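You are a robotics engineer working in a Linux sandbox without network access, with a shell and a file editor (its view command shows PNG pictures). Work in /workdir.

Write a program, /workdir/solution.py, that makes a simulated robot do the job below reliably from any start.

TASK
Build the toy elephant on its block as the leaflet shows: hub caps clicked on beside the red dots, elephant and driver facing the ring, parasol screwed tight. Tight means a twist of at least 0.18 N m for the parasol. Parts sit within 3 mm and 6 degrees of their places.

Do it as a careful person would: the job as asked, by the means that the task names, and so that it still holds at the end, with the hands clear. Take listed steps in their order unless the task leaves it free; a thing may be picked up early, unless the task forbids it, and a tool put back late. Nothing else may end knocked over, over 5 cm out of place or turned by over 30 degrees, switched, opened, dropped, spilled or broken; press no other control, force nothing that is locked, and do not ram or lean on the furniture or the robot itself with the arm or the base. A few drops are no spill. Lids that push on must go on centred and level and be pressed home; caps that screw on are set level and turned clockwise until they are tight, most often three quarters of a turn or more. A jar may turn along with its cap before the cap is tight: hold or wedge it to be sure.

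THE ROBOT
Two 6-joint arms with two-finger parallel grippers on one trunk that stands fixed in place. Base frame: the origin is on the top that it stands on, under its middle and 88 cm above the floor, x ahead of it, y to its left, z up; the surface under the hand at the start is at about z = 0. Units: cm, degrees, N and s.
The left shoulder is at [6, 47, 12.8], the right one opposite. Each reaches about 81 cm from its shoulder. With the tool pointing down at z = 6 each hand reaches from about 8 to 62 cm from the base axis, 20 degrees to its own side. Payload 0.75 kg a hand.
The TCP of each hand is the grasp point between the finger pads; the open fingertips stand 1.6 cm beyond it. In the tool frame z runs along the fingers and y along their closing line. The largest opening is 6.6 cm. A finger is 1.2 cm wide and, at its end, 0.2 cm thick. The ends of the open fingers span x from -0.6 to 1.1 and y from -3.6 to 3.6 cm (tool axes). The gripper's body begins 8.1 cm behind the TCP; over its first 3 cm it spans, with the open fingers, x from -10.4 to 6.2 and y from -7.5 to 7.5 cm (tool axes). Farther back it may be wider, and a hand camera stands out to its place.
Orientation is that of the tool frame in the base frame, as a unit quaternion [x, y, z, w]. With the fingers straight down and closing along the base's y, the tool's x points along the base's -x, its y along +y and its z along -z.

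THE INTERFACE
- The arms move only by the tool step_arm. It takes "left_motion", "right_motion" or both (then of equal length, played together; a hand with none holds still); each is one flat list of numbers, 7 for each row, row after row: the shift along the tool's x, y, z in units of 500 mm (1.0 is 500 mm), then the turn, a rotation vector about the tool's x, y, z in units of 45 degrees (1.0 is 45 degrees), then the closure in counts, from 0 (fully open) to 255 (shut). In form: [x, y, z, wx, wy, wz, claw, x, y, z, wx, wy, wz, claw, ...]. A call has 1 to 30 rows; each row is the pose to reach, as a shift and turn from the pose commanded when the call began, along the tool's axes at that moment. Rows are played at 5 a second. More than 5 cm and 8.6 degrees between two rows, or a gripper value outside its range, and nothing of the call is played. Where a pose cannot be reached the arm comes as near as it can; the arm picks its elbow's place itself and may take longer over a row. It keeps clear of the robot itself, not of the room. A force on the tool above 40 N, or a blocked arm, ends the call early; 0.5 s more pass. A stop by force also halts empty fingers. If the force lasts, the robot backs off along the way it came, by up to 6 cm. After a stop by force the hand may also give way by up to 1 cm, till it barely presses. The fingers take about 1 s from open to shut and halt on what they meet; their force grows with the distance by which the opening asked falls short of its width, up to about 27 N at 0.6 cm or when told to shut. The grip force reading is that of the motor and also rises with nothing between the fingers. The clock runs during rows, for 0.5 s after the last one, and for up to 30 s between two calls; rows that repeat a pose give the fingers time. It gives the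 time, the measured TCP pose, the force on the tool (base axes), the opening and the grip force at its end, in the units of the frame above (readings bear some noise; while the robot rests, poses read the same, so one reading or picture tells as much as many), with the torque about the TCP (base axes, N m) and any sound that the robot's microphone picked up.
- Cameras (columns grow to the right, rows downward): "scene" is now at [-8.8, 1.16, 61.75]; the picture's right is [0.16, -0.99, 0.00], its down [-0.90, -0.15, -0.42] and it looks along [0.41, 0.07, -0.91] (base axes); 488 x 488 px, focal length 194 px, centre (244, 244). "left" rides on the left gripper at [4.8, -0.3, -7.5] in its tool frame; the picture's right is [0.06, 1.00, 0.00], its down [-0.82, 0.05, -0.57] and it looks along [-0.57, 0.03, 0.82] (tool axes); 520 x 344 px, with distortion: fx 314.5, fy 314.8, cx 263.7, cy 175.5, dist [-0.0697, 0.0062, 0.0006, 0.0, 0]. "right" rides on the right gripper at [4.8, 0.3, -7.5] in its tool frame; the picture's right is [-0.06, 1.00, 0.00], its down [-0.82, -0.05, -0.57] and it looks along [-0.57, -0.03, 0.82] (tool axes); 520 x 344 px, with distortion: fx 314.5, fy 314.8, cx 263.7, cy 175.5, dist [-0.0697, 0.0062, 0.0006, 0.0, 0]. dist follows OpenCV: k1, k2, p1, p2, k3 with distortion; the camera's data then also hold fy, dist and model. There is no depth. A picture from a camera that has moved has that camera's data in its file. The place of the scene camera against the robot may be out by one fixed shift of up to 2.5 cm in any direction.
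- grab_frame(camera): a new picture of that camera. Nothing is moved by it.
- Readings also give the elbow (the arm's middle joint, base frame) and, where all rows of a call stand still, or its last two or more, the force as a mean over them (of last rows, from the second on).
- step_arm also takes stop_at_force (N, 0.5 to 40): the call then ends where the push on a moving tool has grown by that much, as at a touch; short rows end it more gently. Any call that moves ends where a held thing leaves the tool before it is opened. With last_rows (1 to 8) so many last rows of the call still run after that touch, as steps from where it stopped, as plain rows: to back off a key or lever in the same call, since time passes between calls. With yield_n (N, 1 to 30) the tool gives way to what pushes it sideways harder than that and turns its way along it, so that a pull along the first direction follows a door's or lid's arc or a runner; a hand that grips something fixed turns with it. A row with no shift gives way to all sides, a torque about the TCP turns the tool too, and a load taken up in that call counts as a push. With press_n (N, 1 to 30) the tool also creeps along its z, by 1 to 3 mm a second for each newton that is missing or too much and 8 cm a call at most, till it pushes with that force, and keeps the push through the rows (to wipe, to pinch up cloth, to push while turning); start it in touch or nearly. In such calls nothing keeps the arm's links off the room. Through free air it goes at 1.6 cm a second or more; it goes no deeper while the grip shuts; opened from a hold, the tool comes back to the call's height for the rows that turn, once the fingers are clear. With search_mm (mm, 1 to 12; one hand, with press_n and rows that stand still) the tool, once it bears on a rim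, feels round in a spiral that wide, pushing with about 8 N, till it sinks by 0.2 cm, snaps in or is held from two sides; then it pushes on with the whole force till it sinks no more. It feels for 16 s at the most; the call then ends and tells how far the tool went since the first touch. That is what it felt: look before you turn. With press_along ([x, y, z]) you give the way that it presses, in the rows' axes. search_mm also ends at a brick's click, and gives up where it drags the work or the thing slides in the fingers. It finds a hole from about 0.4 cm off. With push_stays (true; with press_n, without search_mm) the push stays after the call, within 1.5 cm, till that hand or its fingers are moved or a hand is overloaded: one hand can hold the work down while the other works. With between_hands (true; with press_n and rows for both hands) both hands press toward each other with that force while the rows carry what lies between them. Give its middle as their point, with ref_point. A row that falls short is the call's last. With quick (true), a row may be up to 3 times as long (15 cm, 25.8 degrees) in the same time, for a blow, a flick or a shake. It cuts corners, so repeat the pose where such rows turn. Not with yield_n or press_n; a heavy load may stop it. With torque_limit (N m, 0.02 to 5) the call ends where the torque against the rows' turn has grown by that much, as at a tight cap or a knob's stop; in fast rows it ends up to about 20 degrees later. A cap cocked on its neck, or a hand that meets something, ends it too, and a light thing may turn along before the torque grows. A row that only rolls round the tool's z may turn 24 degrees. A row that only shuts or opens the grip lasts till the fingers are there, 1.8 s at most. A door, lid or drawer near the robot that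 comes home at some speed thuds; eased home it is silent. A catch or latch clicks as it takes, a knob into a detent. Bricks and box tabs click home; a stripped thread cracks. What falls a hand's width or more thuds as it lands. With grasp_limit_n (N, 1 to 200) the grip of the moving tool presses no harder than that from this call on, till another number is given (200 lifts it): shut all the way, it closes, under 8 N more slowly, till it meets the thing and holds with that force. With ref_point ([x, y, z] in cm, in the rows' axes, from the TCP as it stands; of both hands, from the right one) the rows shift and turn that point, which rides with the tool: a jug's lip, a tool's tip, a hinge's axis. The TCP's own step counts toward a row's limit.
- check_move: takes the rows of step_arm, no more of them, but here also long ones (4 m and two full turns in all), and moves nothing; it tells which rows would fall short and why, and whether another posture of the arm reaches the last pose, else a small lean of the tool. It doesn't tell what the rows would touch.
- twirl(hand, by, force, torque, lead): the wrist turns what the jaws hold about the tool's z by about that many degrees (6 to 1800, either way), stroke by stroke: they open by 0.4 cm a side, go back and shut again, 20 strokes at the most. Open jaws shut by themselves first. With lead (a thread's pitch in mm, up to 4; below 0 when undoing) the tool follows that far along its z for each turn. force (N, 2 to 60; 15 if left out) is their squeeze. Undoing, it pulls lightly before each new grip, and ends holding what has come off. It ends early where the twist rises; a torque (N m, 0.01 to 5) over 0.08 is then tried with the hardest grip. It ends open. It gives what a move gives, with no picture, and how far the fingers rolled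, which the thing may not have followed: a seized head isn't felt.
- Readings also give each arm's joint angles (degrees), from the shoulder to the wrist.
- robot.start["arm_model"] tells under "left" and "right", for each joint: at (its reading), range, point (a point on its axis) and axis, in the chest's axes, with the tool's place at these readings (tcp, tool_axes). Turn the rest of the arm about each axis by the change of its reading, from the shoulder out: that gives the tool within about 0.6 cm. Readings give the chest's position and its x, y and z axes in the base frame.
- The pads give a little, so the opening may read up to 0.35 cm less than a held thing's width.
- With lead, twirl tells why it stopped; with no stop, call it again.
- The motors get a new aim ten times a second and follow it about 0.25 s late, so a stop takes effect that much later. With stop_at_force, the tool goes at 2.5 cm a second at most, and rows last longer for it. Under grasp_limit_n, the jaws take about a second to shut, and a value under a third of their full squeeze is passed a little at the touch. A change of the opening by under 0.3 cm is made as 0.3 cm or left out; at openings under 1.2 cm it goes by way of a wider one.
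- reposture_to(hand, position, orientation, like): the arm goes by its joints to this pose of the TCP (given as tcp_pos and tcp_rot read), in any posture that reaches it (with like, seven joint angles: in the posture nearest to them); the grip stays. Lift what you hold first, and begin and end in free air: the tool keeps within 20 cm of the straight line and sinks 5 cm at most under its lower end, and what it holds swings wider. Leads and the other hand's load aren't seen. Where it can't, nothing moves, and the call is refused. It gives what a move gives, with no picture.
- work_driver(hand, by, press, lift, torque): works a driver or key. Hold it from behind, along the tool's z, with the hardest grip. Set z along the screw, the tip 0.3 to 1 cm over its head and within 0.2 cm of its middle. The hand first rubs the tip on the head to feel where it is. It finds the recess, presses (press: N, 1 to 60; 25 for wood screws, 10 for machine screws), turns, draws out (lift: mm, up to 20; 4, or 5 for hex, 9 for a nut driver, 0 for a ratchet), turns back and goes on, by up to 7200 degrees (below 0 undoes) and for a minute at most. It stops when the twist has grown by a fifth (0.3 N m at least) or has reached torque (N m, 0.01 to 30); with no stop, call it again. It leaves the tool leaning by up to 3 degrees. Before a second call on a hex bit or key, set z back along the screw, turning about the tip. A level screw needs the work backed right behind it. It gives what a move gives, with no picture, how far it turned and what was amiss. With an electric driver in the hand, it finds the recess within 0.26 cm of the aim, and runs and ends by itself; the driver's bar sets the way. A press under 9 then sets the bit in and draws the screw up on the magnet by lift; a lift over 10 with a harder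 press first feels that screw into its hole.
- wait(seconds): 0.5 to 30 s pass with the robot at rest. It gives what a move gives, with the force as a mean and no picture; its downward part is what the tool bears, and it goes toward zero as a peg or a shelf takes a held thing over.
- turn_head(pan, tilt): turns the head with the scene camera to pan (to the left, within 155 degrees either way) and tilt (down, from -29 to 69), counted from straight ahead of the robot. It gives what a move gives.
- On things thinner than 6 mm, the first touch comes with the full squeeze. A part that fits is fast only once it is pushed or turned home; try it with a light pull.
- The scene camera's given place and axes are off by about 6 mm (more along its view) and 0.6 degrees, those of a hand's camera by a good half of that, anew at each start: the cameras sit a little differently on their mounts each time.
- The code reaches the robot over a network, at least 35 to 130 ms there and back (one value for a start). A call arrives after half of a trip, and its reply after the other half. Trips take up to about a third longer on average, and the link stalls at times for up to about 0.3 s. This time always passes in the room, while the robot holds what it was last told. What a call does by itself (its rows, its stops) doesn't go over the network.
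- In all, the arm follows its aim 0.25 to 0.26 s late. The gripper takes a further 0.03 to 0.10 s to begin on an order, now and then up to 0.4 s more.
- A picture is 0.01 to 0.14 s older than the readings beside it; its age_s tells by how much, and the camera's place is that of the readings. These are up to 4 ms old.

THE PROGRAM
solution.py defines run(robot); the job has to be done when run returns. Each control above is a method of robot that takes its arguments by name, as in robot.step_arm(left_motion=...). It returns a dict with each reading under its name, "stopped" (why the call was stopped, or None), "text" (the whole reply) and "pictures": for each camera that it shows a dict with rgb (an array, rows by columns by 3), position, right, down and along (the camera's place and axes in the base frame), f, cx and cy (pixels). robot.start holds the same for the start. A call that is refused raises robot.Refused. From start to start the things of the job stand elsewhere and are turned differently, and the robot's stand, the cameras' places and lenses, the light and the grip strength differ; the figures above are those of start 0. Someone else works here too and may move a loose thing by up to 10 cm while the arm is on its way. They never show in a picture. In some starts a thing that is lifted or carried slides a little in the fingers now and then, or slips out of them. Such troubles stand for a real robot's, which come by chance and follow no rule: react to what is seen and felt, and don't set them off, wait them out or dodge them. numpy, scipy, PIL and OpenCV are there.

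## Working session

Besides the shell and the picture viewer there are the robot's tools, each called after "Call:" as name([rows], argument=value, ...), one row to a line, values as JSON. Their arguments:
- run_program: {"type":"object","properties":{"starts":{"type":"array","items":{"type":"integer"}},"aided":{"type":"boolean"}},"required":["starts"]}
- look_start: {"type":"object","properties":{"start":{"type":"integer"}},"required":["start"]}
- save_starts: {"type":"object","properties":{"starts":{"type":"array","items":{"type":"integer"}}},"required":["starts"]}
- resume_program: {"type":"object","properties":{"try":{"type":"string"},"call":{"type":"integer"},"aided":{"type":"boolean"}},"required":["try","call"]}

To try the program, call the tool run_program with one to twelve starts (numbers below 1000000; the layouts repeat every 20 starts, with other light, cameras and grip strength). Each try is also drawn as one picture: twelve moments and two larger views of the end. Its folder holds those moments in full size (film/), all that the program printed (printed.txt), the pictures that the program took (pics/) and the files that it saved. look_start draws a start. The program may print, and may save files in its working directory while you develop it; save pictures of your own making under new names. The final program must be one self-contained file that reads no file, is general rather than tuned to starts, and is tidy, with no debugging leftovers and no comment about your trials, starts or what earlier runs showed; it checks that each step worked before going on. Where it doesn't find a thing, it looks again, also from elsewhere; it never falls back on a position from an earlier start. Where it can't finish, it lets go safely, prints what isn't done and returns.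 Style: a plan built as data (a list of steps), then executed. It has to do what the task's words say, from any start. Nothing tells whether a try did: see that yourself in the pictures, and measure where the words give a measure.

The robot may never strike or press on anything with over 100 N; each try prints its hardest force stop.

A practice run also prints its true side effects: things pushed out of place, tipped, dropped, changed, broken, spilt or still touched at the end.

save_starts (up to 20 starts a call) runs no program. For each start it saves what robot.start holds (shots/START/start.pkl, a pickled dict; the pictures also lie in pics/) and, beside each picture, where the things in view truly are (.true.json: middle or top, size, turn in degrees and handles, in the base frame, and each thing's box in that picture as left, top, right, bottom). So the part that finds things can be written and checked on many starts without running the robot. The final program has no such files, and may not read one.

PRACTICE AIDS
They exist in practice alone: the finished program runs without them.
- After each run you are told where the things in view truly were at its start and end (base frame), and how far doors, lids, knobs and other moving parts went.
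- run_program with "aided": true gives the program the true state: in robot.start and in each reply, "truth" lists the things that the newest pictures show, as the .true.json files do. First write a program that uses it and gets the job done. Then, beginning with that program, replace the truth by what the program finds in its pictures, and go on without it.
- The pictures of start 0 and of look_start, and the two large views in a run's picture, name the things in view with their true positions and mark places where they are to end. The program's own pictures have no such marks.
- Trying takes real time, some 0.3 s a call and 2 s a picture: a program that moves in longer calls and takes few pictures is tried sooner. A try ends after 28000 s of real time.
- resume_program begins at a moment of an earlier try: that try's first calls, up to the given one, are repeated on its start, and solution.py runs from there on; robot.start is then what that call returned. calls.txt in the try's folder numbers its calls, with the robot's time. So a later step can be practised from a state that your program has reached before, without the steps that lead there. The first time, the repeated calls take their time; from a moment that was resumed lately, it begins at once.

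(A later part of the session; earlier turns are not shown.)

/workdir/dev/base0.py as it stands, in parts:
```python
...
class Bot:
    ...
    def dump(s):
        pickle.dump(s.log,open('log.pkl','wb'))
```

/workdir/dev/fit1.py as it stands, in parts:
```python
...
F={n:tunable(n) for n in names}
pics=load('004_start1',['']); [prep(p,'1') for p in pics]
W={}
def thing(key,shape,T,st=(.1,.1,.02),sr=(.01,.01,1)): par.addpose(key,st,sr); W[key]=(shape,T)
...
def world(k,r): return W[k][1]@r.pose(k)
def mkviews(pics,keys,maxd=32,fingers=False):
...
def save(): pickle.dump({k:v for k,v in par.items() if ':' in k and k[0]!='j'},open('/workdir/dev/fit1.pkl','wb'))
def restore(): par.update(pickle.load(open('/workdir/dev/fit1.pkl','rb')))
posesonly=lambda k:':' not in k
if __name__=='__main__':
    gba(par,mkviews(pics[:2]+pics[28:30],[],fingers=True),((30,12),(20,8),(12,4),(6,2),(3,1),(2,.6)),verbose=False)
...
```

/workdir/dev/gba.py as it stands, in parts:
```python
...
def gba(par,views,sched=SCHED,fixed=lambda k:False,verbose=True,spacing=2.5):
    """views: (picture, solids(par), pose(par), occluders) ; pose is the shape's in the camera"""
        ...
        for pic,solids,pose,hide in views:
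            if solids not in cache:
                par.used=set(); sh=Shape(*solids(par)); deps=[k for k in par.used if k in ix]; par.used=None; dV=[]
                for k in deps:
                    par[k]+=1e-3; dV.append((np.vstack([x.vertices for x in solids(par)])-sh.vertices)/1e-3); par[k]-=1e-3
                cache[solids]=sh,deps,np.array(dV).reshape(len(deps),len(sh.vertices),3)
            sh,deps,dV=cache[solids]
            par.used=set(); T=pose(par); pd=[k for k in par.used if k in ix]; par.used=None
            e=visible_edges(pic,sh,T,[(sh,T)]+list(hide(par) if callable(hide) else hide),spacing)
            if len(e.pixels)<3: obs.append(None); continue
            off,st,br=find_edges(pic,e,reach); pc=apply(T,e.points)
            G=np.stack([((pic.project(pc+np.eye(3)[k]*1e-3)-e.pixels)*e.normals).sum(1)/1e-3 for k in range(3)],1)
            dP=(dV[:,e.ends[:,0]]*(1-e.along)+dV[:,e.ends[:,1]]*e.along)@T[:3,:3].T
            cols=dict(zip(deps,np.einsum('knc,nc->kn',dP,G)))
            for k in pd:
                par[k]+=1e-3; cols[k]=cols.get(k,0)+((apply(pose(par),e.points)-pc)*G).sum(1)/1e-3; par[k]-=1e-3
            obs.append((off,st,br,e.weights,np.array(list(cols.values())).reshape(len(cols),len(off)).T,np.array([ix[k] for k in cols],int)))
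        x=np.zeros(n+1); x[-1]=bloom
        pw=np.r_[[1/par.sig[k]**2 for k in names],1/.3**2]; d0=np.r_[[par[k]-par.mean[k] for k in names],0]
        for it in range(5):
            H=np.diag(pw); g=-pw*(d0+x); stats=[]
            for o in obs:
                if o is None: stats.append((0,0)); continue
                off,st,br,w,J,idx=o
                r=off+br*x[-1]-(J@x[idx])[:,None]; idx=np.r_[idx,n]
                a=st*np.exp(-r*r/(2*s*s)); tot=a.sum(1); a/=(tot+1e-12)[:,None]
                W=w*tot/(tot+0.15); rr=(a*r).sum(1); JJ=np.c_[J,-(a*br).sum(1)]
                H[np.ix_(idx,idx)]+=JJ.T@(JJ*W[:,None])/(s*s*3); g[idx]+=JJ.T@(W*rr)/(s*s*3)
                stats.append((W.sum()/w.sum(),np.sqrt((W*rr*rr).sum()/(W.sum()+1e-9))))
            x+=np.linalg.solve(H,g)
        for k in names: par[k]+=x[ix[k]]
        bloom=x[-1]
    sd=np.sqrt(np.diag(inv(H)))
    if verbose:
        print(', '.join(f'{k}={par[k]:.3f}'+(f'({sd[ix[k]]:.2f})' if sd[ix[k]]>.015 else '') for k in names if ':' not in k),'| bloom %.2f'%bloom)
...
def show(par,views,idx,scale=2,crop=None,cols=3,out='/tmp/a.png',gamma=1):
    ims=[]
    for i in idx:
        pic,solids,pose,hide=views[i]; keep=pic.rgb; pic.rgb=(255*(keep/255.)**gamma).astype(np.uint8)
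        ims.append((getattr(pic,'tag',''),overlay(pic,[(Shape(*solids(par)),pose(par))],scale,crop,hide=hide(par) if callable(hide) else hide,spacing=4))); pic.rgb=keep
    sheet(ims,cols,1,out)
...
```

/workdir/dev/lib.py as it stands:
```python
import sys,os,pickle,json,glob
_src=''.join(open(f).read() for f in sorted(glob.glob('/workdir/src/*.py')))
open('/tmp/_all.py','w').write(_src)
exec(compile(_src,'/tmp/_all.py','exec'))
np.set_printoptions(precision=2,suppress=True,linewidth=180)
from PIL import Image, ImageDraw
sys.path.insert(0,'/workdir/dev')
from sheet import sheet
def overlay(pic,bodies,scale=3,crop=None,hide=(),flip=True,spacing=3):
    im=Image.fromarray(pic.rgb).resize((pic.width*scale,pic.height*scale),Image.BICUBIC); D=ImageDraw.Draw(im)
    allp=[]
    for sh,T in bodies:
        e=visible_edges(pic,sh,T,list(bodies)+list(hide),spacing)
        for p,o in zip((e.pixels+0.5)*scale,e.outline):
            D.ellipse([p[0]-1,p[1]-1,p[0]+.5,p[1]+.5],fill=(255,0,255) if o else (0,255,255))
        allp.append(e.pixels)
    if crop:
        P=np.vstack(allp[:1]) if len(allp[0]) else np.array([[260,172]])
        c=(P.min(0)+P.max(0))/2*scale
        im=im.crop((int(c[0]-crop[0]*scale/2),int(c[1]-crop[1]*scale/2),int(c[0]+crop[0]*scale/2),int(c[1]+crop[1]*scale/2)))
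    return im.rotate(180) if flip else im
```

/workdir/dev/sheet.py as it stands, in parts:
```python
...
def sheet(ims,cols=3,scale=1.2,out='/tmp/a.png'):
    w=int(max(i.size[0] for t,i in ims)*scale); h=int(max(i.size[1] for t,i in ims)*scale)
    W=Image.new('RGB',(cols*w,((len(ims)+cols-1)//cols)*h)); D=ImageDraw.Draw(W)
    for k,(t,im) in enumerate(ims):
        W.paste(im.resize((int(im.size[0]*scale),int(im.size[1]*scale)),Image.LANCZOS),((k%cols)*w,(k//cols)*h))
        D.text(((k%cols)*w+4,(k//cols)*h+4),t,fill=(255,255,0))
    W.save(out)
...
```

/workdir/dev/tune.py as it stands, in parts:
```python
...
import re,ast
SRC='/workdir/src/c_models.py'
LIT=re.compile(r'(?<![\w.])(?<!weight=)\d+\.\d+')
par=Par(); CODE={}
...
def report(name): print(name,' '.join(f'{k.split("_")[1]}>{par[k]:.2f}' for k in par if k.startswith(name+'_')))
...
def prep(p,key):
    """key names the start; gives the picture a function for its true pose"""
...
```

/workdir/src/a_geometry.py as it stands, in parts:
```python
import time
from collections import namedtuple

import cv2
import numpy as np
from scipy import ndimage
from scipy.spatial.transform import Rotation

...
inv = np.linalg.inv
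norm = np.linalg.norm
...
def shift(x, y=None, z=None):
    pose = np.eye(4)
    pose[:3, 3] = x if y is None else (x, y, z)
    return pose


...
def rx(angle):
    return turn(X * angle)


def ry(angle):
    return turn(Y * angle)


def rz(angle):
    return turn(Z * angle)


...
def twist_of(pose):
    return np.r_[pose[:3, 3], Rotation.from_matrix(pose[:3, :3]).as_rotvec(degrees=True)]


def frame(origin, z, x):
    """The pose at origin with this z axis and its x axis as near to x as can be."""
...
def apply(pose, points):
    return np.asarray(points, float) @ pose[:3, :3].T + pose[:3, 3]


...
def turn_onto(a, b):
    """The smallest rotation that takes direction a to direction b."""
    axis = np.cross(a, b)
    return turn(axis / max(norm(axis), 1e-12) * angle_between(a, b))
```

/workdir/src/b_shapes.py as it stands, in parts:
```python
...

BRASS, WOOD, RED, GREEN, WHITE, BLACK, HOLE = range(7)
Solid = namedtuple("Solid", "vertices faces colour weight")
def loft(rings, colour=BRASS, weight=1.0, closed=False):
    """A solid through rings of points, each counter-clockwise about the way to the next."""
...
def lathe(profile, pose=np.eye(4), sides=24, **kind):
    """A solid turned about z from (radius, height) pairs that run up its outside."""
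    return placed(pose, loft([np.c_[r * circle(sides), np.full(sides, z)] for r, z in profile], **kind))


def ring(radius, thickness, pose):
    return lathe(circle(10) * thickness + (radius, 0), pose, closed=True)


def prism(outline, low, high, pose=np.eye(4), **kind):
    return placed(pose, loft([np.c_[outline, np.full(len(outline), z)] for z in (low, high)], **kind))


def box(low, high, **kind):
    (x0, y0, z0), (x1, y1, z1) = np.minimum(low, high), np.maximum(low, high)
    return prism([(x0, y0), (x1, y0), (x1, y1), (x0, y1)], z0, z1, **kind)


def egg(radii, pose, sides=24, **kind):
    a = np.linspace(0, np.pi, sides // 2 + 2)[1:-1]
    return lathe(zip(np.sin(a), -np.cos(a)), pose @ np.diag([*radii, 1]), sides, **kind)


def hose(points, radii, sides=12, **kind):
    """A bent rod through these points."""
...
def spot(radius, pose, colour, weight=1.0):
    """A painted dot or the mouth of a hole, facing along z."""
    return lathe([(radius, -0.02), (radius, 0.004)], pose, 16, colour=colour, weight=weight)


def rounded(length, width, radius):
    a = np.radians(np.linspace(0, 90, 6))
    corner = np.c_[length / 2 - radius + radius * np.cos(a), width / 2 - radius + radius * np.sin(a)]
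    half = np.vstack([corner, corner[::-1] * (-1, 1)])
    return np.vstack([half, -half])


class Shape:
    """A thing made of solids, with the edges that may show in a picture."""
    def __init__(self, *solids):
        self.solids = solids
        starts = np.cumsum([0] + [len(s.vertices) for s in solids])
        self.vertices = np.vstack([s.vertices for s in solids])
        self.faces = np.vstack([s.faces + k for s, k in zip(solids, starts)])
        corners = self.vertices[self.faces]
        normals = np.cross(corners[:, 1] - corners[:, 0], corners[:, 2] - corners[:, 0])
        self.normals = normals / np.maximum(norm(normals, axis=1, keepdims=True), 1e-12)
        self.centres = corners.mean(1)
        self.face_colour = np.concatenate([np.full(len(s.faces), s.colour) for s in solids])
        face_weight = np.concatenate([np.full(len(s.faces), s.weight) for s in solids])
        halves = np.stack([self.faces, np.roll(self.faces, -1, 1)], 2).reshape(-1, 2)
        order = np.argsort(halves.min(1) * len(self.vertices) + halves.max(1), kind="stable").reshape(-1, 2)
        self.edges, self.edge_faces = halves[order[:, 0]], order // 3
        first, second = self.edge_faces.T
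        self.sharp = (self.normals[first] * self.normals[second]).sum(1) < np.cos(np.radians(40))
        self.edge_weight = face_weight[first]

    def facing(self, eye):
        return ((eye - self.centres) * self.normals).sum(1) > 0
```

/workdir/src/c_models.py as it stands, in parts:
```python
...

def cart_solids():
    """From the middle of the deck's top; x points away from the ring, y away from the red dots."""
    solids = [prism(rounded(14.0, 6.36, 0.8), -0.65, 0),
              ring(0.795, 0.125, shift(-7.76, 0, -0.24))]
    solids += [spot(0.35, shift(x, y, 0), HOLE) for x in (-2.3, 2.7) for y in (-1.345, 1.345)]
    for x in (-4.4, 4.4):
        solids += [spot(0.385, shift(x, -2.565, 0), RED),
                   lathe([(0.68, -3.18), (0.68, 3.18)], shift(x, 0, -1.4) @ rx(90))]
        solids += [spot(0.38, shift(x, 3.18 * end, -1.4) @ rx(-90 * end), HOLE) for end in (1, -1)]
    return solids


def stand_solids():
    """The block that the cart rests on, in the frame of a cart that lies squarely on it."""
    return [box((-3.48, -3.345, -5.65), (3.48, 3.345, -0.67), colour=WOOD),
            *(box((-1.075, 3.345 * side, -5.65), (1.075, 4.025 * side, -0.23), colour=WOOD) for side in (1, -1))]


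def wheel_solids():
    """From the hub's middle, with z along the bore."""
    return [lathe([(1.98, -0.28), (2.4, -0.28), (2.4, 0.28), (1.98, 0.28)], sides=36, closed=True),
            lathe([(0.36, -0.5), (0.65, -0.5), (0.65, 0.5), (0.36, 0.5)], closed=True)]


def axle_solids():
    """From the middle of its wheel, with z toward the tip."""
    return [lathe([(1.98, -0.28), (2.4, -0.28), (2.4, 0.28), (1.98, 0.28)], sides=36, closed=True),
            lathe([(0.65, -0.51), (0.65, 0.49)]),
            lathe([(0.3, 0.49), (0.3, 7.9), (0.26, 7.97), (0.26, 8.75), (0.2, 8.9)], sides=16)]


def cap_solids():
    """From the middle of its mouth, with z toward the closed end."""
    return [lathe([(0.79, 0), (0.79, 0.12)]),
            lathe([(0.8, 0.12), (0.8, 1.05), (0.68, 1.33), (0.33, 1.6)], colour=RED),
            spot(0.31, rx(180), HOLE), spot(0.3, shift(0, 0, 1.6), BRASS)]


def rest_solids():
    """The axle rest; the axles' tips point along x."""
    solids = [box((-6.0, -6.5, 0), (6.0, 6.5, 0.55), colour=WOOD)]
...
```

```bash
cd /workdir; python3 - <<'E'
s=open('src/a_geometry.py').read()
s=s.replace('''import time
from collections import namedtuple

import cv2
import numpy as np
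from scipy import ndimage
''','''import heapq
from collections import namedtuple
from functools import cached_property, lru_cache
from itertools import product

import cv2
import numpy as np
from scipy.linalg import block_diag
from scipy.spatial import cKDTree
''')
open('src/a_geometry.py','w').write(s)
s=open('dev/lib.py').read()
s=s.replace("import sys,os,pickle,json,glob","import sys,os,pickle,json,glob,time\nfrom scipy import ndimage")
open('dev/lib.py','w').write(s)
s=open('src/b_shapes.py').read()
s=s.replace("BRASS, WOOD, RED, GREEN, WHITE, BLACK, HOLE = range(7)","BRASS, WOOD, RED, GREEN, WHITE, BLACK, HOLE, TABLE = range(8)")
s=s.replace('''        self.normals = normals / np.maximum(norm(normals, axis=1, keepdims=True), 1e-12)
''','''        self.areas = norm(normals, axis=1) / 2
        self.normals = normals / np.maximum(2 * self.areas[:, None], 1e-12)
        self.middle = (self.vertices.min(0) + self.vertices.max(0)) / 2
        self.radius = norm(self.vertices - self.middle, axis=1).max()
''')
s=s.replace('''        return ((eye - self.centres) * self.normals).sum(1) > 0
''','''        return ((eye - self.centres) * self.normals).sum(1) > 0

    @cached_property
    def skin(self):
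        """Points strewn over the surface, and their colours."""
        random = np.random.default_rng(0)
        count = int(np.clip(self.areas.sum() * 80, 6000, 40000))
        faces = random.choice(len(self.faces), count, p=self.areas / self.areas.sum())
        shares = random.dirichlet(np.ones(3), count)
        return (self.vertices[self.faces[faces]] * shares[..., None]).sum(1), self.face_colour[faces]

    @cached_property
    def tree(self):
        return cKDTree(self.skin[0], leafsize=32, balanced_tree=False, compact_nodes=True)
''')
open('src/b_shapes.py','w').write(s)
E
cat > src/d_vision.py <<'E'
# ---------------------------------------------------------------- pictures

# Warmth, greenness and brightness against the table's: the mean, then the spread.
TINTS = {BRASS: ((0.62, 0.10, 0.45), (0.14, 0.04, 0.55)), WOOD: ((0.79, 0.08, 0.25), (0.09, 0.03, 0.5)),
         RED: ((1.2, -0.4, -0.1), (0.3, 0.14, 0.45)), GREEN: ((0.0, 0.45, -0.2), (0.22, 0.15, 0.45)),
         WHITE: ((0.35, 0.02, 0.8), (0.08, 0.03, 0.35)), BLACK: ((0.29, 0.01, -0.8), (0.08, 0.03, 0.3)),
         TABLE: ((0.02, 0.0, -0.05), (0.09, 0.03, 0.35))}
PASSES_FOR = {BRASS: {WOOD: 0.8, WHITE: 0.5}, WOOD: {BRASS: 0.7}, WHITE: {BRASS: 0.2}}


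class Picture:
    """One camera picture with its lens and the camera's pose as the robot reads it."""

    def __init__(self, data):
        self.rgb = np.asarray(data["rgb"])
        self.height, self.width = self.rgb.shape[:2]
        self.focal = np.array([data["f"], data.get("fy", data["f"])])
        self.centre = np.array([data["cx"], data["cy"]])
        self.dist = np.asarray(data.get("dist", np.zeros(5)), float)
        self.read_pose = frame(data["position"], data["along"], data["right"])
        self.smooth = cv2.GaussianBlur(self.rgb.astype(np.float32), (0, 0), 0.7)
        red, green, blue = cv2.split(cv2.log(self.smooth + 8))
        self.tint = np.stack([red - blue, green - (red + blue) / 2, (red + green + blue) / 3])
        self.table_tint = np.zeros(2)

    def project(self, points):
        """Pixels of points in the camera's frame."""
        xy = points[..., :2] / np.maximum(points[..., 2:], 0.1)
        x, y = xy[..., 0], xy[..., 1]
        r2 = np.minimum(x * x + y * y, 3.0)
        k1, k2, p1, p2, k3 = self.dist
        gain = 1 + r2 * (k1 + r2 * (k2 + r2 * k3))
        bent = np.stack([x * gain + 2 * p1 * x * y + p2 * (r2 + 2 * x * x),
                         y * gain + p1 * (r2 + 2 * y * y) + 2 * p2 * x * y], -1)
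        return bent * self.focal + self.centre

    def rays(self, pixels):
        """Directions, in the camera's frame, that these pixels look along."""
        pixels = np.asarray(pixels, float)
        ray = np.concatenate([(pixels - self.centre) / self.focal, np.ones(pixels.shape[:-1] + (1,))], -1)
        for _ in range(6):
            ray[..., :2] += (pixels - self.project(ray)) / self.focal
        return ray

    def inside(self, pixels, border=3):
        return ((pixels > border) & (pixels < np.array([self.width, self.height]) - 1 - border)).all(-1)

    def measure_table(self):
        """The hue of the table, which is the bluest large area before the robot."""
        pixels = np.mgrid[0:self.width:4, 0:self.height:4].reshape(2, -1).T
        ground = on_level(self.read_pose, self.rays(pixels), 0)
        pixels = pixels[(abs(ground[:, :2] - (30, 0)) < (25, 58)).all(1)]
        hues = self.tint[:2, pixels[:, 1], pixels[:, 0]].T
        return np.median(hues[hues[:, 0] < np.percentile(hues[:, 0], 15) + 0.12], axis=0)

    @cached_property
    def likeness(self):
        """For each colour, how much each pixel looks like it, from 0 to 1."""
        tint = self.tint - np.float32([*self.table_tint, 0])[:, None, None]
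        table = (abs(tint[0]) < 0.1) & (abs(tint[1]) < 0.05)
        tint[2] -= np.median(tint[2][table] if table.sum() > 2000 else tint[2])
        odds = np.zeros((8, self.height, self.width), np.float32)
        for colour, (mean, spread) in TINTS.items():
            off = 1 + sum(((tint[k] - mean[k]) / spread[k]) ** 2 for k in range(3)) / 6
            odds[colour] = 1 / (off * off) ** 2
        odds /= odds.sum(0)
        likeness = odds.copy()
        for colour, others in PASSES_FOR.items():
            likeness[colour] += sum(odds[other] * share for other, share in others.items())
        return likeness


def on_level(camera, rays, height):
    """Where a camera's rays meet a level plane."""
    ways = rays @ camera[:3, :3].T
    return camera[:3, 3] + ways * (height - camera[2, 3]) / np.minimum(ways[..., 2:], -1e-3)


def sample(image, pixels):
    pixels = np.asarray(pixels, np.float32)
    return cv2.remap(image, pixels[..., 0], pixels[..., 1], cv2.INTER_LINEAR, borderMode=cv2.BORDER_REPLICATE)


def covered(points, bodies, slack=0.06):
    """Which points (camera frame) lie behind a face of these (shape, pose) pairs."""
    hidden = np.zeros(len(points), bool)
    flat = points[:, :2] / points[:, 2:]
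    for shape, pose in bodies:
        middle = apply(pose, shape.middle)
        beside = norm(np.cross(points, middle), axis=1) / norm(points, axis=1)
        near = np.flatnonzero((beside < shape.radius) & (points[:, 2] > middle[2] - shape.radius) & ~hidden)
        if not len(near):
            continue
        corners = apply(pose, shape.vertices)[shape.faces[shape.facing(inv(pose)[:3, 3])]]
        corners = corners[corners[..., 2].min(1) > 0.3]
        seen = corners[..., :2] / corners[..., 2:]
        low, high = seen.min(1), seen.max(1)
        u, v = flat[near, :1], flat[near, 1:]
        i, j = np.nonzero((u >= low[:, 0]) & (u <= high[:, 0]) & (v >= low[:, 1]) & (v <= high[:, 1]))
        i = near[i]
        arms = seen[j] - flat[i, None]
        after, last = np.roll(arms, -1, 1), np.roll(arms, -2, 1)
        share = after[..., 0] * last[..., 1] - after[..., 1] * last[..., 0]
        share /= share.sum(1, keepdims=True) - 1e-18
        depth = 1 / np.maximum((share / corners[j, :, 2]).sum(1), 1e-9)
        hidden[i[(share > -1e-6).all(1) & (depth < points[i, 2] - slack)]] = True
    return hidden


def shadow(picture, bodies, margin):
    """The pixels that these (shape, pose) pairs take up."""
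    mask = np.zeros((picture.height, picture.width), np.uint8)
    for shape, pose in bodies:
        for solid in shape.solids:
            points = apply(pose, solid.vertices)
            if (points[:, 2] > 0.5).sum() > 2:
                pixels = np.clip(picture.project(points[points[:, 2] > 0.5]), -3000, 3000)
                cv2.fillConvexPoly(mask, cv2.convexHull(np.round(pixels).astype(np.int32)), 1)
    return cv2.dilate(mask, np.ones((2 * margin + 1,) * 2, np.uint8)) > 0


class Matcher:
    """Slides a shape's coloured silhouette over a picture, in cells of a few pixels."""

    BORDER = 110

    def __init__(self, picture, shape, distance, taken):
        self.picture, self.shape = picture, shape
        self.cell = max(1, round(shape.radius / distance * picture.focal[0] / 24))
        self.colours = [c for c in np.unique(shape.face_colour) if c != HOLE]
        likeness = picture.likeness
        maps = [likeness[c] - likeness[TABLE] * 0.7 - 0.3 * (1 - likeness[BLACK]) * (1 - likeness[c])
                for c in self.colours] + [-likeness[self.colours].max(0)]
        scale = 1 / self.cell
        self.maps = [np.pad(cv2.resize(m * ~taken, None, fx=scale, fy=scale, interpolation=cv2.INTER_AREA), self.BORDER)
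                     for m in maps]

    def slide(self, pose, reach):
        """The best match within so many pixels of a pose: its score, its score for each cell, and its pose."""
        points, colours = (part[:7000] for part in self.shape.skin)
        points = apply(pose, points)
        cells = np.round((self.picture.project(points) + 0.5) / self.cell - 0.5).astype(int)
        steps = min(int(reach / self.cell) + 1, 40)
        low, high = cells.min(0) - 3, cells.max(0) + 4
        (x0, y0), (x1, y1) = low + self.BORDER - steps, high + self.BORDER + steps
        if points[:, 2].min() < 1 or min(x0, y0) < 0 or y1 > self.maps[0].shape[0] or x1 > self.maps[0].shape[1]:
            return -np.inf, -np.inf, pose
        far_first = np.argsort(-points[:, 2])
        labels = np.full((high - low)[::-1], TABLE)
        labels[tuple((cells - low)[far_first].T[::-1])] = colours[far_first]
        body = np.uint8(labels != TABLE)
        around = cv2.dilate(body, np.ones((5, 5), np.uint8)) - cv2.morphologyEx(body, cv2.MORPH_CLOSE, np.ones((2, 2)))
        stamps = [labels == c for c in self.colours] + [around * (labels == TABLE)]
        scores = sum(cv2.matchTemplate(m[y0:y1, x0:x1], np.float32(stamp), cv2.TM_CCORR)
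                     for m, stamp in zip(self.maps, stamps))
        _, score, _, best = cv2.minMaxLoc(scores)
        middle = (low + high) / 2 * self.cell
        before, after = self.picture.rays([middle, middle + (np.array(best) - steps) * self.cell])
        return score, score / body.sum(), turn_onto(before, after) @ pose


Edges = namedtuple("Edges", "ends along points ways weights colours outline")


def edge_pixels(picture, edges, pose):
    """Where the edge points lie in the picture, and the edges' outward normals there."""
    pixels = picture.project(apply(pose, edges.points))
    way = picture.project(apply(pose, edges.points + edges.ways * 1e-3)) - pixels
    return pixels, np.c_[-way[:, 1], way[:, 0]] / np.maximum(norm(way, axis=1, keepdims=True), 1e-12)


def visible_edges(picture, shape, pose, others, spacing=3.0):
    """Points along the outline and the creases of a shape that the picture should show."""
    front = shape.facing(inv(pose)[:3, 3])[shape.edge_faces]
    outline = front[:, 0] != front[:, 1]
    chosen = np.flatnonzero((outline | (shape.sharp & front.all(1))) & (shape.edge_weight > 0))
    ends = np.where(front[chosen, :1], shape.edges[chosen], shape.edges[chosen, ::-1])
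    corners = apply(pose, shape.vertices)
    lengths = norm(picture.project(corners[ends[:, 1]]) - picture.project(corners[ends[:, 0]]), axis=1)
    run = np.r_[0, np.cumsum(np.minimum(lengths, 600) * (corners[ends, 2].min(1) > 0.5))]
    marks = np.arange(spacing / 2, run[-1], max(spacing, run[-1] / 1500))
    k = np.searchsorted(run, marks) - 1
    along = ((marks - run[k]) / (run[k + 1] - run[k]))[:, None]
    ends, chosen = ends[k], chosen[k]
    start, end = shape.vertices[ends.T]
    edges = Edges(ends, along, start + (end - start) * along, end - start,
                  shape.edge_weight[chosen] * np.where(outline[chosen], 1.0, 0.5),
                  shape.face_colour[shape.edge_faces[chosen, 0]], outline[chosen])
    pixels, normals = edge_pixels(picture, edges, pose)
    points = apply(pose, edges.points)
    outward = np.c_[normals * points[:, 2:] / picture.focal, np.zeros(len(points))]
    keep = picture.inside(pixels)
    keep[keep] = ~covered((points + outward * 0.3 * edges.outline[:, None])[keep], [(shape, pose), *others])
    beside = np.vstack([(points + outward * step)[keep] for step in (-2.5, 2.5)])
    keep[keep] = ~covered(beside, others, slack=0.5).reshape(2, -1).any(0)
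    return Edges(*(field[keep] for field in edges))


def find_edges(picture, edges, pixels, normals, reach):
    """The picture's edges across each point: their offsets, how well they suit, and which side is brighter."""
    steps = np.arange(-reach - 2.5, reach + 2.6, 0.5)
    line = pixels[:, None] + normals[:, None] * steps[:, None]
    aside = (normals[:, ::-1] * (1, -1))[:, None]
    colours = sum(sample(picture.smooth, line + aside * k) for k in (-1, 0, 1)) / 3
    own = np.zeros(line.shape[:2])
    for colour in np.unique(edges.colours):
        own[edges.colours == colour] = sample(picture.likeness[colour], line[edges.colours == colour])
    slope = colours[:, 5:-3] - colours[:, 3:-5]
    power = norm(colours[:, 4:-2] - colours[:, 2:-4], axis=2), norm(slope, axis=2), \
        norm(colours[:, 6:-2] - colours[:, 4:-4], axis=2)
    before, middle, after = power[0][:, :-2], power[1], power[2]
    brighter = np.clip(slope.sum(2) / np.maximum(middle * 1.73, 1e-3), -1, 1)
    inner, outer = own[:, :-8], own[:, 8:]
    suits = np.where(edges.outline[:, None], (0.1 + 0.9 * inner) * (1 - 0.7 * outer), 0.1 + 0.5 * np.minimum(inner, outer))
    suits = np.where(edges.colours[:, None] == HOLE, np.clip(brighter, 0.03, 0.8), suits)
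    strength = suits * middle ** 2 / (middle ** 2 + 10.0 ** 2) * (middle > before) * (middle >= after)
    best = np.argsort(-strength, axis=1)[:, :4]
    before, middle, after, strength, brighter = (np.take_along_axis(v, best, 1)
                                                 for v in (before, middle, after, strength, brighter))
    offsets = steps[best + 4] + 0.25 * (after - before) / np.maximum(2 * middle - before - after, 1e-3) * (strength > 0)
    return offsets, strength, brighter


E
python3 - <<'E'
s=open('/workdir/src/d_vision.py').read()
a=s.index("    slope = colours[:, 5:-3]"); b=s.index("    inner, outer = own")
s=s[:a]+'''    slope = colours[:, 4:-2] - colours[:, 2:-4]
    power = norm(slope, axis=2)
    before, middle, after = power[:, :-2], power[:, 1:-1], power[:, 2:]
    brighter = np.clip(slope[:, 1:-1].sum(2) / np.maximum(middle * 1.73, 1e-3), -1, 1)
'''+s[b:]
open('/workdir/src/d_vision.py','w').write(s)
s=open('/workdir/dev/gba.py').read()
s=s.replace("e=visible_edges(pic,sh,T,[(sh,T)]+list(hide(par) if callable(hide) else hide),spacing)\n            if len(e.pixels)<3","e=visible_edges(pic,sh,T,list(hide(par) if callable(hide) else hide),spacing)\n            if len(e.points)<3")
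s=s.replace("off,st,br=find_edges(pic,e,reach)","px,nr=edge_pixels(pic,e,T); off,st,br=find_edges(pic,e,px,nr,reach)").replace("-e.pixels)*e.normals","-px)*nr").replace("tot/(tot+0.15)","tot/(tot+0.2)")
open('/workdir/dev/gba.py','w').write(s)
s=open('/workdir/dev/lib.py').read()
s=s.replace("e=visible_edges(pic,sh,T,list(bodies)+list(hide),spacing)","e=visible_edges(pic,sh,T,[b for b in list(bodies)+list(hide) if b[1] is not T],spacing); px=edge_pixels(pic,e,T)[0]").replace("e.pixels","px")
open('/workdir/dev/lib.py','w').write(s)
s=open('/workdir/dev/fit1.py').read()
s=s.replace("[prep(p,'1') for p in pics]","[prep(p,'1') for p in pics]\nfor p in pics: p.table_tint=pics[0 if p.cam=='right' else 34].measure_table()")
s=s[:s.index("if __name__")]
open('/workdir/dev/fit1.py','w').write(s)
E
python3 - <<'E'
s=open('/workdir/src/c_models.py').read()
a=s.index('def cart_solids'); 
s=s[:a]+'''def cart_solids():
    """From the middle of the deck's top; x points away from the ring, y away from the red dots."""
    solids = [prism(rounded(14.0, 6.4, 0.82), -0.66, 0),
              ring(0.8, 0.13, shift(-7.78, 0, -0.24))]
    solids += [spot(0.35, shift(x, y, 0), HOLE) for x in (-2.3, 2.7) for y in (-1.35, 1.35)]
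    for x in (-4.4, 4.4):
        solids += [spot(0.385, shift(x, -2.58, 0), RED),
                   lathe([(0.7, -3.19), (0.7, 3.19)], shift(x, 0, -1.37) @ rx(90))]
        solids += [spot(0.36, shift(x, 3.19 * end, -1.37) @ rx(-90 * end), HOLE) for end in (1, -1)]
    return solids


def stand_solids():
    """The block that the cart rests on, in the frame of a cart that lies squarely on it."""
    return [box((-3.48, -3.36, -5.65), (3.48, 3.36, -0.65), colour=WOOD),
            *(box((-1.08, 3.36 * side, -5.65), (1.08, 4.04 * side, -0.21), colour=WOOD) for side in (1, -1))]


def wheel_solids():
    """From the hub's middle, with z along the bore."""
    return [lathe([(1.96, -0.27), (2.39, -0.27), (2.39, 0.27), (1.96, 0.27)], sides=36, closed=True),
            lathe([(0.38, -0.49), (0.7, -0.49), (0.7, 0.49), (0.38, 0.49)], closed=True)]


def axle_solids():
    """From the middle of its wheel, with z toward the tip."""
    return [lathe([(1.96, -0.27), (2.39, -0.27), (2.39, 0.27), (1.96, 0.27)], sides=36, closed=True),
            lathe([(0.7, -0.49), (0.7, 0.49)]),
            lathe([(0.29, 0.49), (0.29, 8.1), (0.24, 8.15), (0.24, 8.75), (0.19, 8.88)], sides=16)]


def cap_solids():
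    """From the middle of its mouth, with z toward the closed end."""
    return [lathe([(0.79, 0), (0.79, 0.12)]),
            lathe([(0.8, 0.12), (0.8, 1.1), (0.66, 1.33), (0.33, 1.56)], colour=RED),
            spot(0.31, rx(180), HOLE), spot(0.3, shift(0, 0, 1.56), BRASS)]


def rest_solids():
    """The axle rest; the axles' tips point along x."""
    solids = [box((-6.0, -6.5, 0), (6.0, 6.5, 0.5), colour=WOOD)]
    for y in (-3.4, 3.4):
        solids += [box((-1.5, y + 0.34 * side, 0.5), (3.5, y + 0.89 * side, 3.15), colour=WOOD) for side in (1, -1)]
    return solids


def rack_solids():
    """The wheel rack; x points from the caps to the wheels."""
    return [box((-5.5, -7.0, 0), (5.5, 7.0, 0.5), colour=WOOD),
            box((1.83, -6.45, 0.5), (4.18, 6.45, 2.0), colour=WOOD),
            box((-4.38, -6.41, 0.5), (-2.01, 6.41, 2.15), colour=WOOD),
            *(box((-4.3, y + 0.7 * side, 2.15), (-2.1, y + 1.1 * side, 2.45), colour=WOOD, weight=0)
              for y in (-3.4, 3.4) for side in (1, -1))]


def holder_solids():
    """The parasol's block."""
    return [box((-3.0, -3.0, 0), (3.0, 3.0, 2.0), colour=WOOD), spot(0.7, shift(0, 0, 2.0), HOLE)]


def elephant_solids():
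    """From the soles' level under the post; x points to the tail."""
    solids = [egg((2.1, 2.45, 4.3), shift(0.02, 0, 5.5) @ ry(90), 32),
              egg((1.68, 1.77, 1.87), shift(-5.05, 0, 6.55) @ ry(90)),
              lathe([(1.13, 7.45), (1.13, 7.88)]), lathe([(0.28, 7.88), (0.28, 9.35)], sides=12),
              lathe([(0.87, 7.93), (0.87, 8.4)], shift(-4.86, 0, 0)),
              box((-4.86 - 0.25, -0.25, 8.4), (-4.86 + 0.25, 0.25, 9.1)),
              hose([(-6.1, 0, 6.44), (-7.4, 0, 5.38), (-7.55, 0, 4.01), (-7.68, 0, 2.51), (-8.47, 0, 2.17),
                    (-9.1, 0, 2.5), (-9.4, 0, 3.19)], (1.02, 0.78, 0.6, 0.46, 0.38, 0.34, 0.3)),
              hose([(4.13, 0, 6.15), (4.85, 0, 5.23), (4.9, 0, 2.9)], (0.16, 0.17, 0.22), 8, weight=0.5)]
    for side in (1, -1):
        solids += [egg((1.63, 1.19, 0.2), shift(-3.95, 2.11 * side, 6.31) @ rz(31.0 * side) @ ry(90) @ rx(90),
                       weight=0.5),
                   hose([(-6.03, 0.92 * side, 5.46), (-6.77, 1.17 * side, 4.7), (-7.8, 1.16 * side, 4.71)],
                        (0.26, 0.21, 0.06), 8, colour=WHITE, weight=0.5)]
        for x in (-2.501, 2.501):
            solids += [lathe([(0.86, 0), (0.86, 0.4), (0.74, 0.75), (0.83, 0.91), (0.72, 1.25), (0.82, 2.96),
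                              (1.01, 4.65)], shift(x, 1.35 * side, 0), 16),
                       lathe([(0.24, -0.5), (0.29, -0.41), (0.29, 0)], shift(x, 1.35 * side, 0), 12)]
    return solids


def saddle_solids():
    """From the lower end of its hole; the flaps hang down on either side of x."""
    half = np.array([(2.8, -3.2, 2.6, -3.2), (2.8, -1.2, 2.6, -1.3), (1.4, 0.2, 1.32, 0)])
    rings = [[(-2.0, y, z), (2.0, y, z), (2.0, v, w), (-2.0, v, w)]
             for y, z, v, w in np.vstack([half, half[::-1] * (-1, 1, -1, 1)])]
    return [loft(np.array(rings)[:, ::-1], RED), spot(0.36, shift(0, 0, 0.2), HOLE)]


def seat_solids():
    """From the middle of its underside."""
    return [lathe([(0.35, 0), (1.8, 0), (1.85, 1.7), (2.08, 1.75), (2.08, 2.0), (1.68, 2.0), (1.62, 0.25),
                   (0.35, 0.25)], sides=36, closed=True)]


def driver_solids():
    """From the middle of its underside; it faces along -x."""
    return [lathe([(0.82, 0), (0.82, 0.88)]),
            lathe([(0.81, 0.88), (0.58, 1.45), (0.73, 2.12), (0.72, 2.35), (0.53, 2.58), (0.3, 2.72)], colour=GREEN),
            egg((0.52, 0.52, 0.47), shift(0, 0, 3.15), 16),
            egg((0.7, 0.7, 0.39), shift(0, 0, 3.57), colour=WHITE),
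            hose([(-0.5, -0.68, 0.4), (-1.22, -0.66, 0.5), (-1.35, -0.31, 0.46), (-1.35, 0.31, 0.46),
                  (-1.22, 0.66, 0.5), (-0.5, 0.68, 0.4)], (0.25, 0.28, 0.29, 0.29, 0.28, 0.25), 8),
            hose([(-0.15, -0.71, 2.3), (-0.7, -0.9, 1.65), (-1.25, -0.41, 1.95)], (0.18, 0.19, 0.17), 8),
            hose([(-0.15, 0.71, 2.3), (-0.61, 0.93, 1.71), (-1.26, 0.24, 1.72)], (0.18, 0.19, 0.17), 8)]


def parasol_solids():
    """From the mouth of its sleeve."""
    return [lathe([(0.6, 0), (0.6, 1.4), (0.29, 1.8), (0.29, 4.8)], sides=16),
            lathe([(2.33, 4.8), (2.33, 5.65)], sides=36),
            lathe([(2.36, 5.65), (2.0, 6.1), (1.3, 6.55), (0.35, 6.75)], sides=36, colour=GREEN),
            lathe([(0.2, 6.75), (0.3, 7.1), (0.03, 7.8)], sides=12)]


'''
s=s.replace("hose([(-0.15, -0.71, 2.3), (-0.7, -0.9","hose([(-0.15, -0.71, 2.3), (-0.69, -0.9").replace("(-0.5, -0.68, 0.4), (-1.22, -0.66, 0.5)","(-0.5, -0.68, 0.4), (-1.22, -0.66, 0.49)").replace("(-1.22, 0.66, 0.5)","(-1.22, 0.66, 0.49)")
open('/workdir/src/c_models.py','w').write(s)
E
cat > /tmp/t.py <<'E'
import sys; sys.path.insert(0,'dev')
from fit1 import *
restore()
par.mean['elephant:0']=0.7; par.sig['parasol:2']=.2
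FV=mkviews(pics[:2]+pics[28:30],[],fingers=True)
V=mkviews([p for i,p in enumerate(pics)],names,maxd=28)+FV
gba(par,V,((6,2),(4,1.5)),fixed=posesonly,spacing=5,verbose=False)
for k in par:
    if ':' not in k and par.sig[k]<1: par.sig[k]=.08
st=gba(par,V,((5,1.5),(4,1.2),(3,1),(3,.8),(2,.6),(2,.6)),spacing=3,verbose=False); save()
print([round(float(par[k]),2) for k in par if k[:-2] in('1lefto','1righto','1leftm','1rightm')])
for n in names: report(n)
for k in W: print(k,twist_of(par.pose(k)),end='; ')
J=np.array([[par[f'j{id(p)}:{i}'] for i in range(6)] for p in pics]); print('\njitter',J.std(0))
ims=[]
SH={n:Shape(*F[n](par)) for n in names}
for i,k in[(9,'driver'),(11,'driver'),(13,'driver'),(15,'driver'),(19,'cap1'),(21,'cap0'),(19,'wheel1'),(25,'parasol'),(49,'seat'),(44,'saddle'),(40,'saddle'),(31,'axle0')]:
    p=pics[i]; C=inv(p.campose(par)); ims.append((p.tag,overlay(p,[(SH[W[k][0]],C@world(k,par))],3,(130,150),spacing=2)))
sheet(ims,4,1)
pickle.dump({k:v for k,v in par.items() if ':' not in k},open('/tmp/shape.pkl','wb'))
E
time python3 /tmp/t.py
```

```text
[0.21, 0.31, 0.11, -0.2, 0.09, 0.14, 0.23, 0.32, -0.45, -0.82, 1.95, -1.84, 0.16, -0.16, -0.13, 0.21, 0.06, 0.08, 0.6, 0.2, 0.09, -0.04, 2.37, 0.79]
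cart 14.0>14.03 6.4>6.43 0.82>0.81 0.66>0.65 0.8>0.79 0.13>0.14 7.78>7.74 0.24>0.24 0.35>0.35 2.3>2.33 2.7>2.70 1.35>1.36 4.4>4.43 0.385>0.39 2.58>2.59 0.7>0.73 3.19>3.17 1.37>1.35 0.36>0.34
stand 3.48>3.49 3.36>3.36 5.65>5.62 0.65>0.64 1.08>1.08 4.04>4.05 0.21>0.22
wheel 1.96>1.93 0.27>0.22 2.39>2.40 0.38>0.42 0.49>0.50 0.7>0.70
axle 1.96>1.99 0.27>0.31 2.39>2.32 0.7>0.69 0.49>0.50 0.29>0.27 8.1>8.11 0.24>0.20 8.15>8.13 8.75>8.77 0.19>0.16 8.88>8.85
cap 0.79>0.79 0.12>0.05 0.8>0.79 1.1>1.11 0.66>0.69 1.33>1.27 0.33>0.25 1.56>1.53 0.31>0.25 0.3>0.29
rest 6.0>6.00 6.5>6.50 0.5>0.50 3.4>3.41 1.5>1.50 0.34>0.40 3.5>3.49 0.89>0.89 3.15>3.13
rack 5.5>5.49 7.0>7.00 0.5>0.50 1.83>1.80 6.45>6.47 4.18>4.19 2.0>1.90 4.38>4.38 6.41>6.44 2.01>2.03 2.15>2.11 4.3>4.30 0.7>0.70 2.1>2.10 1.1>1.10 2.45>2.45 3.4>3.40
holder 3.0>3.00 2.0>2.00 0.7>0.78
elephant 2.1>2.06 2.45>2.47 4.3>4.27 0.02>0.02 5.5>5.49 1.68>1.70 1.77>1.76 1.87>1.85 5.05>5.03 6.55>6.54 1.13>1.14 7.45>7.40 7.88>7.82 0.28>0.16 9.35>9.27 0.87>0.87 7.93>7.90 8.4>8.40 4.86>4.83 0.25>0.25 9.1>9.08 6.1>6.11 6.44>6.42 7.4>7.45 5.38>5.37 7.55>7.59 4.01>4.02 7.68>7.74 2.51>2.59 8.47>8.45 2.17>2.12 2.5>2.35 9.4>9.44 3.19>3.21 1.02>1.04 0.78>0.78 0.6>0.62 0.46>0.49 0.38>0.32 0.34>0.30 0.3>0.35 4.13>4.15 6.15>6.15 4.85>4.85 5.23>5.20 4.9>4.81 2.9>2.85 0.16>0.10 0.17>0.14 0.22>0.23 1.63>1.64 1.19>1.18 0.2>0.21 3.95>3.92 2.11>2.16 6.31>6.32 31.0>32.10 6.03>6.09 0.92>0.94 5.46>5.52 6.77>6.88 1.17>1.23 4.7>4.77 7.8>7.81 1.16>1.31 4.71>4.63 0.26>0.23 0.21>0.15 0.06>0.13 2.501>2.50 0.86>0.87 0.4>0.46 0.74>0.76 0.75>0.75 0.83>0.85 0.91>0.90 0.72>0.72 1.25>1.24 0.82>0.82 2.96>2.94 1.01>1.03 4.65>4.65 1.35>1.36 0.24>0.22 0.5>0.44 0.29>0.30 0.41>0.42
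saddle 2.8>2.80 3.2>2.92 2.6>2.62 1.2>1.04 1.3>1.15 1.4>1.39 0.2>0.23 1.32>1.29 2.0>2.01 0.36>0.34
seat 0.35>0.34 1.8>1.68 1.85>1.82 1.7>1.70 2.08>2.12 1.75>1.90 2.0>1.91 1.68>1.72 1.62>1.69 0.25>0.32
driver 0.82>0.83 0.88>0.90 0.81>0.84 0.58>0.57 1.45>1.34 0.73>0.76 2.12>2.17 0.72>0.72 2.35>2.31 0.53>0.52 2.58>2.57 0.3>0.30 2.72>2.72 0.52>0.53 0.47>0.56 3.15>3.09 0.7>0.70 0.39>0.40 3.57>3.55 0.5>0.62 0.68>0.69 0.4>0.45 1.22>1.21 0.66>0.74 0.49>0.51 1.35>1.24 0.31>0.39 0.46>0.43 0.25>0.24 0.28>0.14 0.29>0.21 0.15>0.03 0.71>0.75 2.3>2.20 0.69>0.61 0.9>0.89 1.65>1.61 1.25>1.25 0.41>0.37 1.95>1.71 0.18>0.17 0.19>0.11 0.17>0.09 0.61>0.60 0.93>0.88 1.71>1.67 1.26>1.24 0.24>0.31 1.72>1.71
parasol 0.6>0.61 1.4>1.37 0.29>0.30 1.8>1.78 4.8>4.78 2.33>2.42 5.65>5.62 2.36>2.41 2.0>1.99 6.1>6.05 1.3>1.33 6.55>6.49 0.35>0.31 6.75>6.76 0.2>0.26 0.3>0.33 7.1>7.25 0.03>0.06 7.8>7.86
cart [-0.57  0.04  0.01 -0.01  0.01  0.27]; stand [-0.58  0.04  0.    0.    0.    0.33]; rest [-0.38 -0.44  0.01 -0.01 -0.    0.62]; rack [-0.16  0.51  0.04 -0.   -0.    0.25]; holder [ 0.09 -0.37 -0.    0.    0.   -0.14]; axle0 [-0.03  0.43 -0.43  0.57  0.06  0.  ]; axle1 [-0.05  0.44 -0.41  0.44 -0.09 -0.  ]; wheel0 [-0.02 -0.45 -0.17 -0.19 -0.17  0.  ]; wheel1 [-0.01 -0.47 -0.18  0.18 -0.13  0.  ]; cap0 [ 0.01  0.47  0.24 -0.88 -0.39 -0.  ]; cap1 [ 0.02  0.4   0.22 -0.6  -0.56  0.  ]; elephant [ 0.85 -0.48 -0.    0.    0.    0.28]; saddle [-0.21 -0.74 -0.05 -0.   -0.    0.34]; seat [-0.75  0.08  0.03 -0.    0.   -0.  ]; driver [-0.47 -0.14 -0.   -0.    0.    0.08]; parasol [-0.36  0.01  0.05 -0.01 -0.3   0.  ]; 
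jitter [0.02 0.02 0.02 0.04 0.06 0.05]
real	0m18.674s
user	0m19.802s
sys	0m0.547s
```

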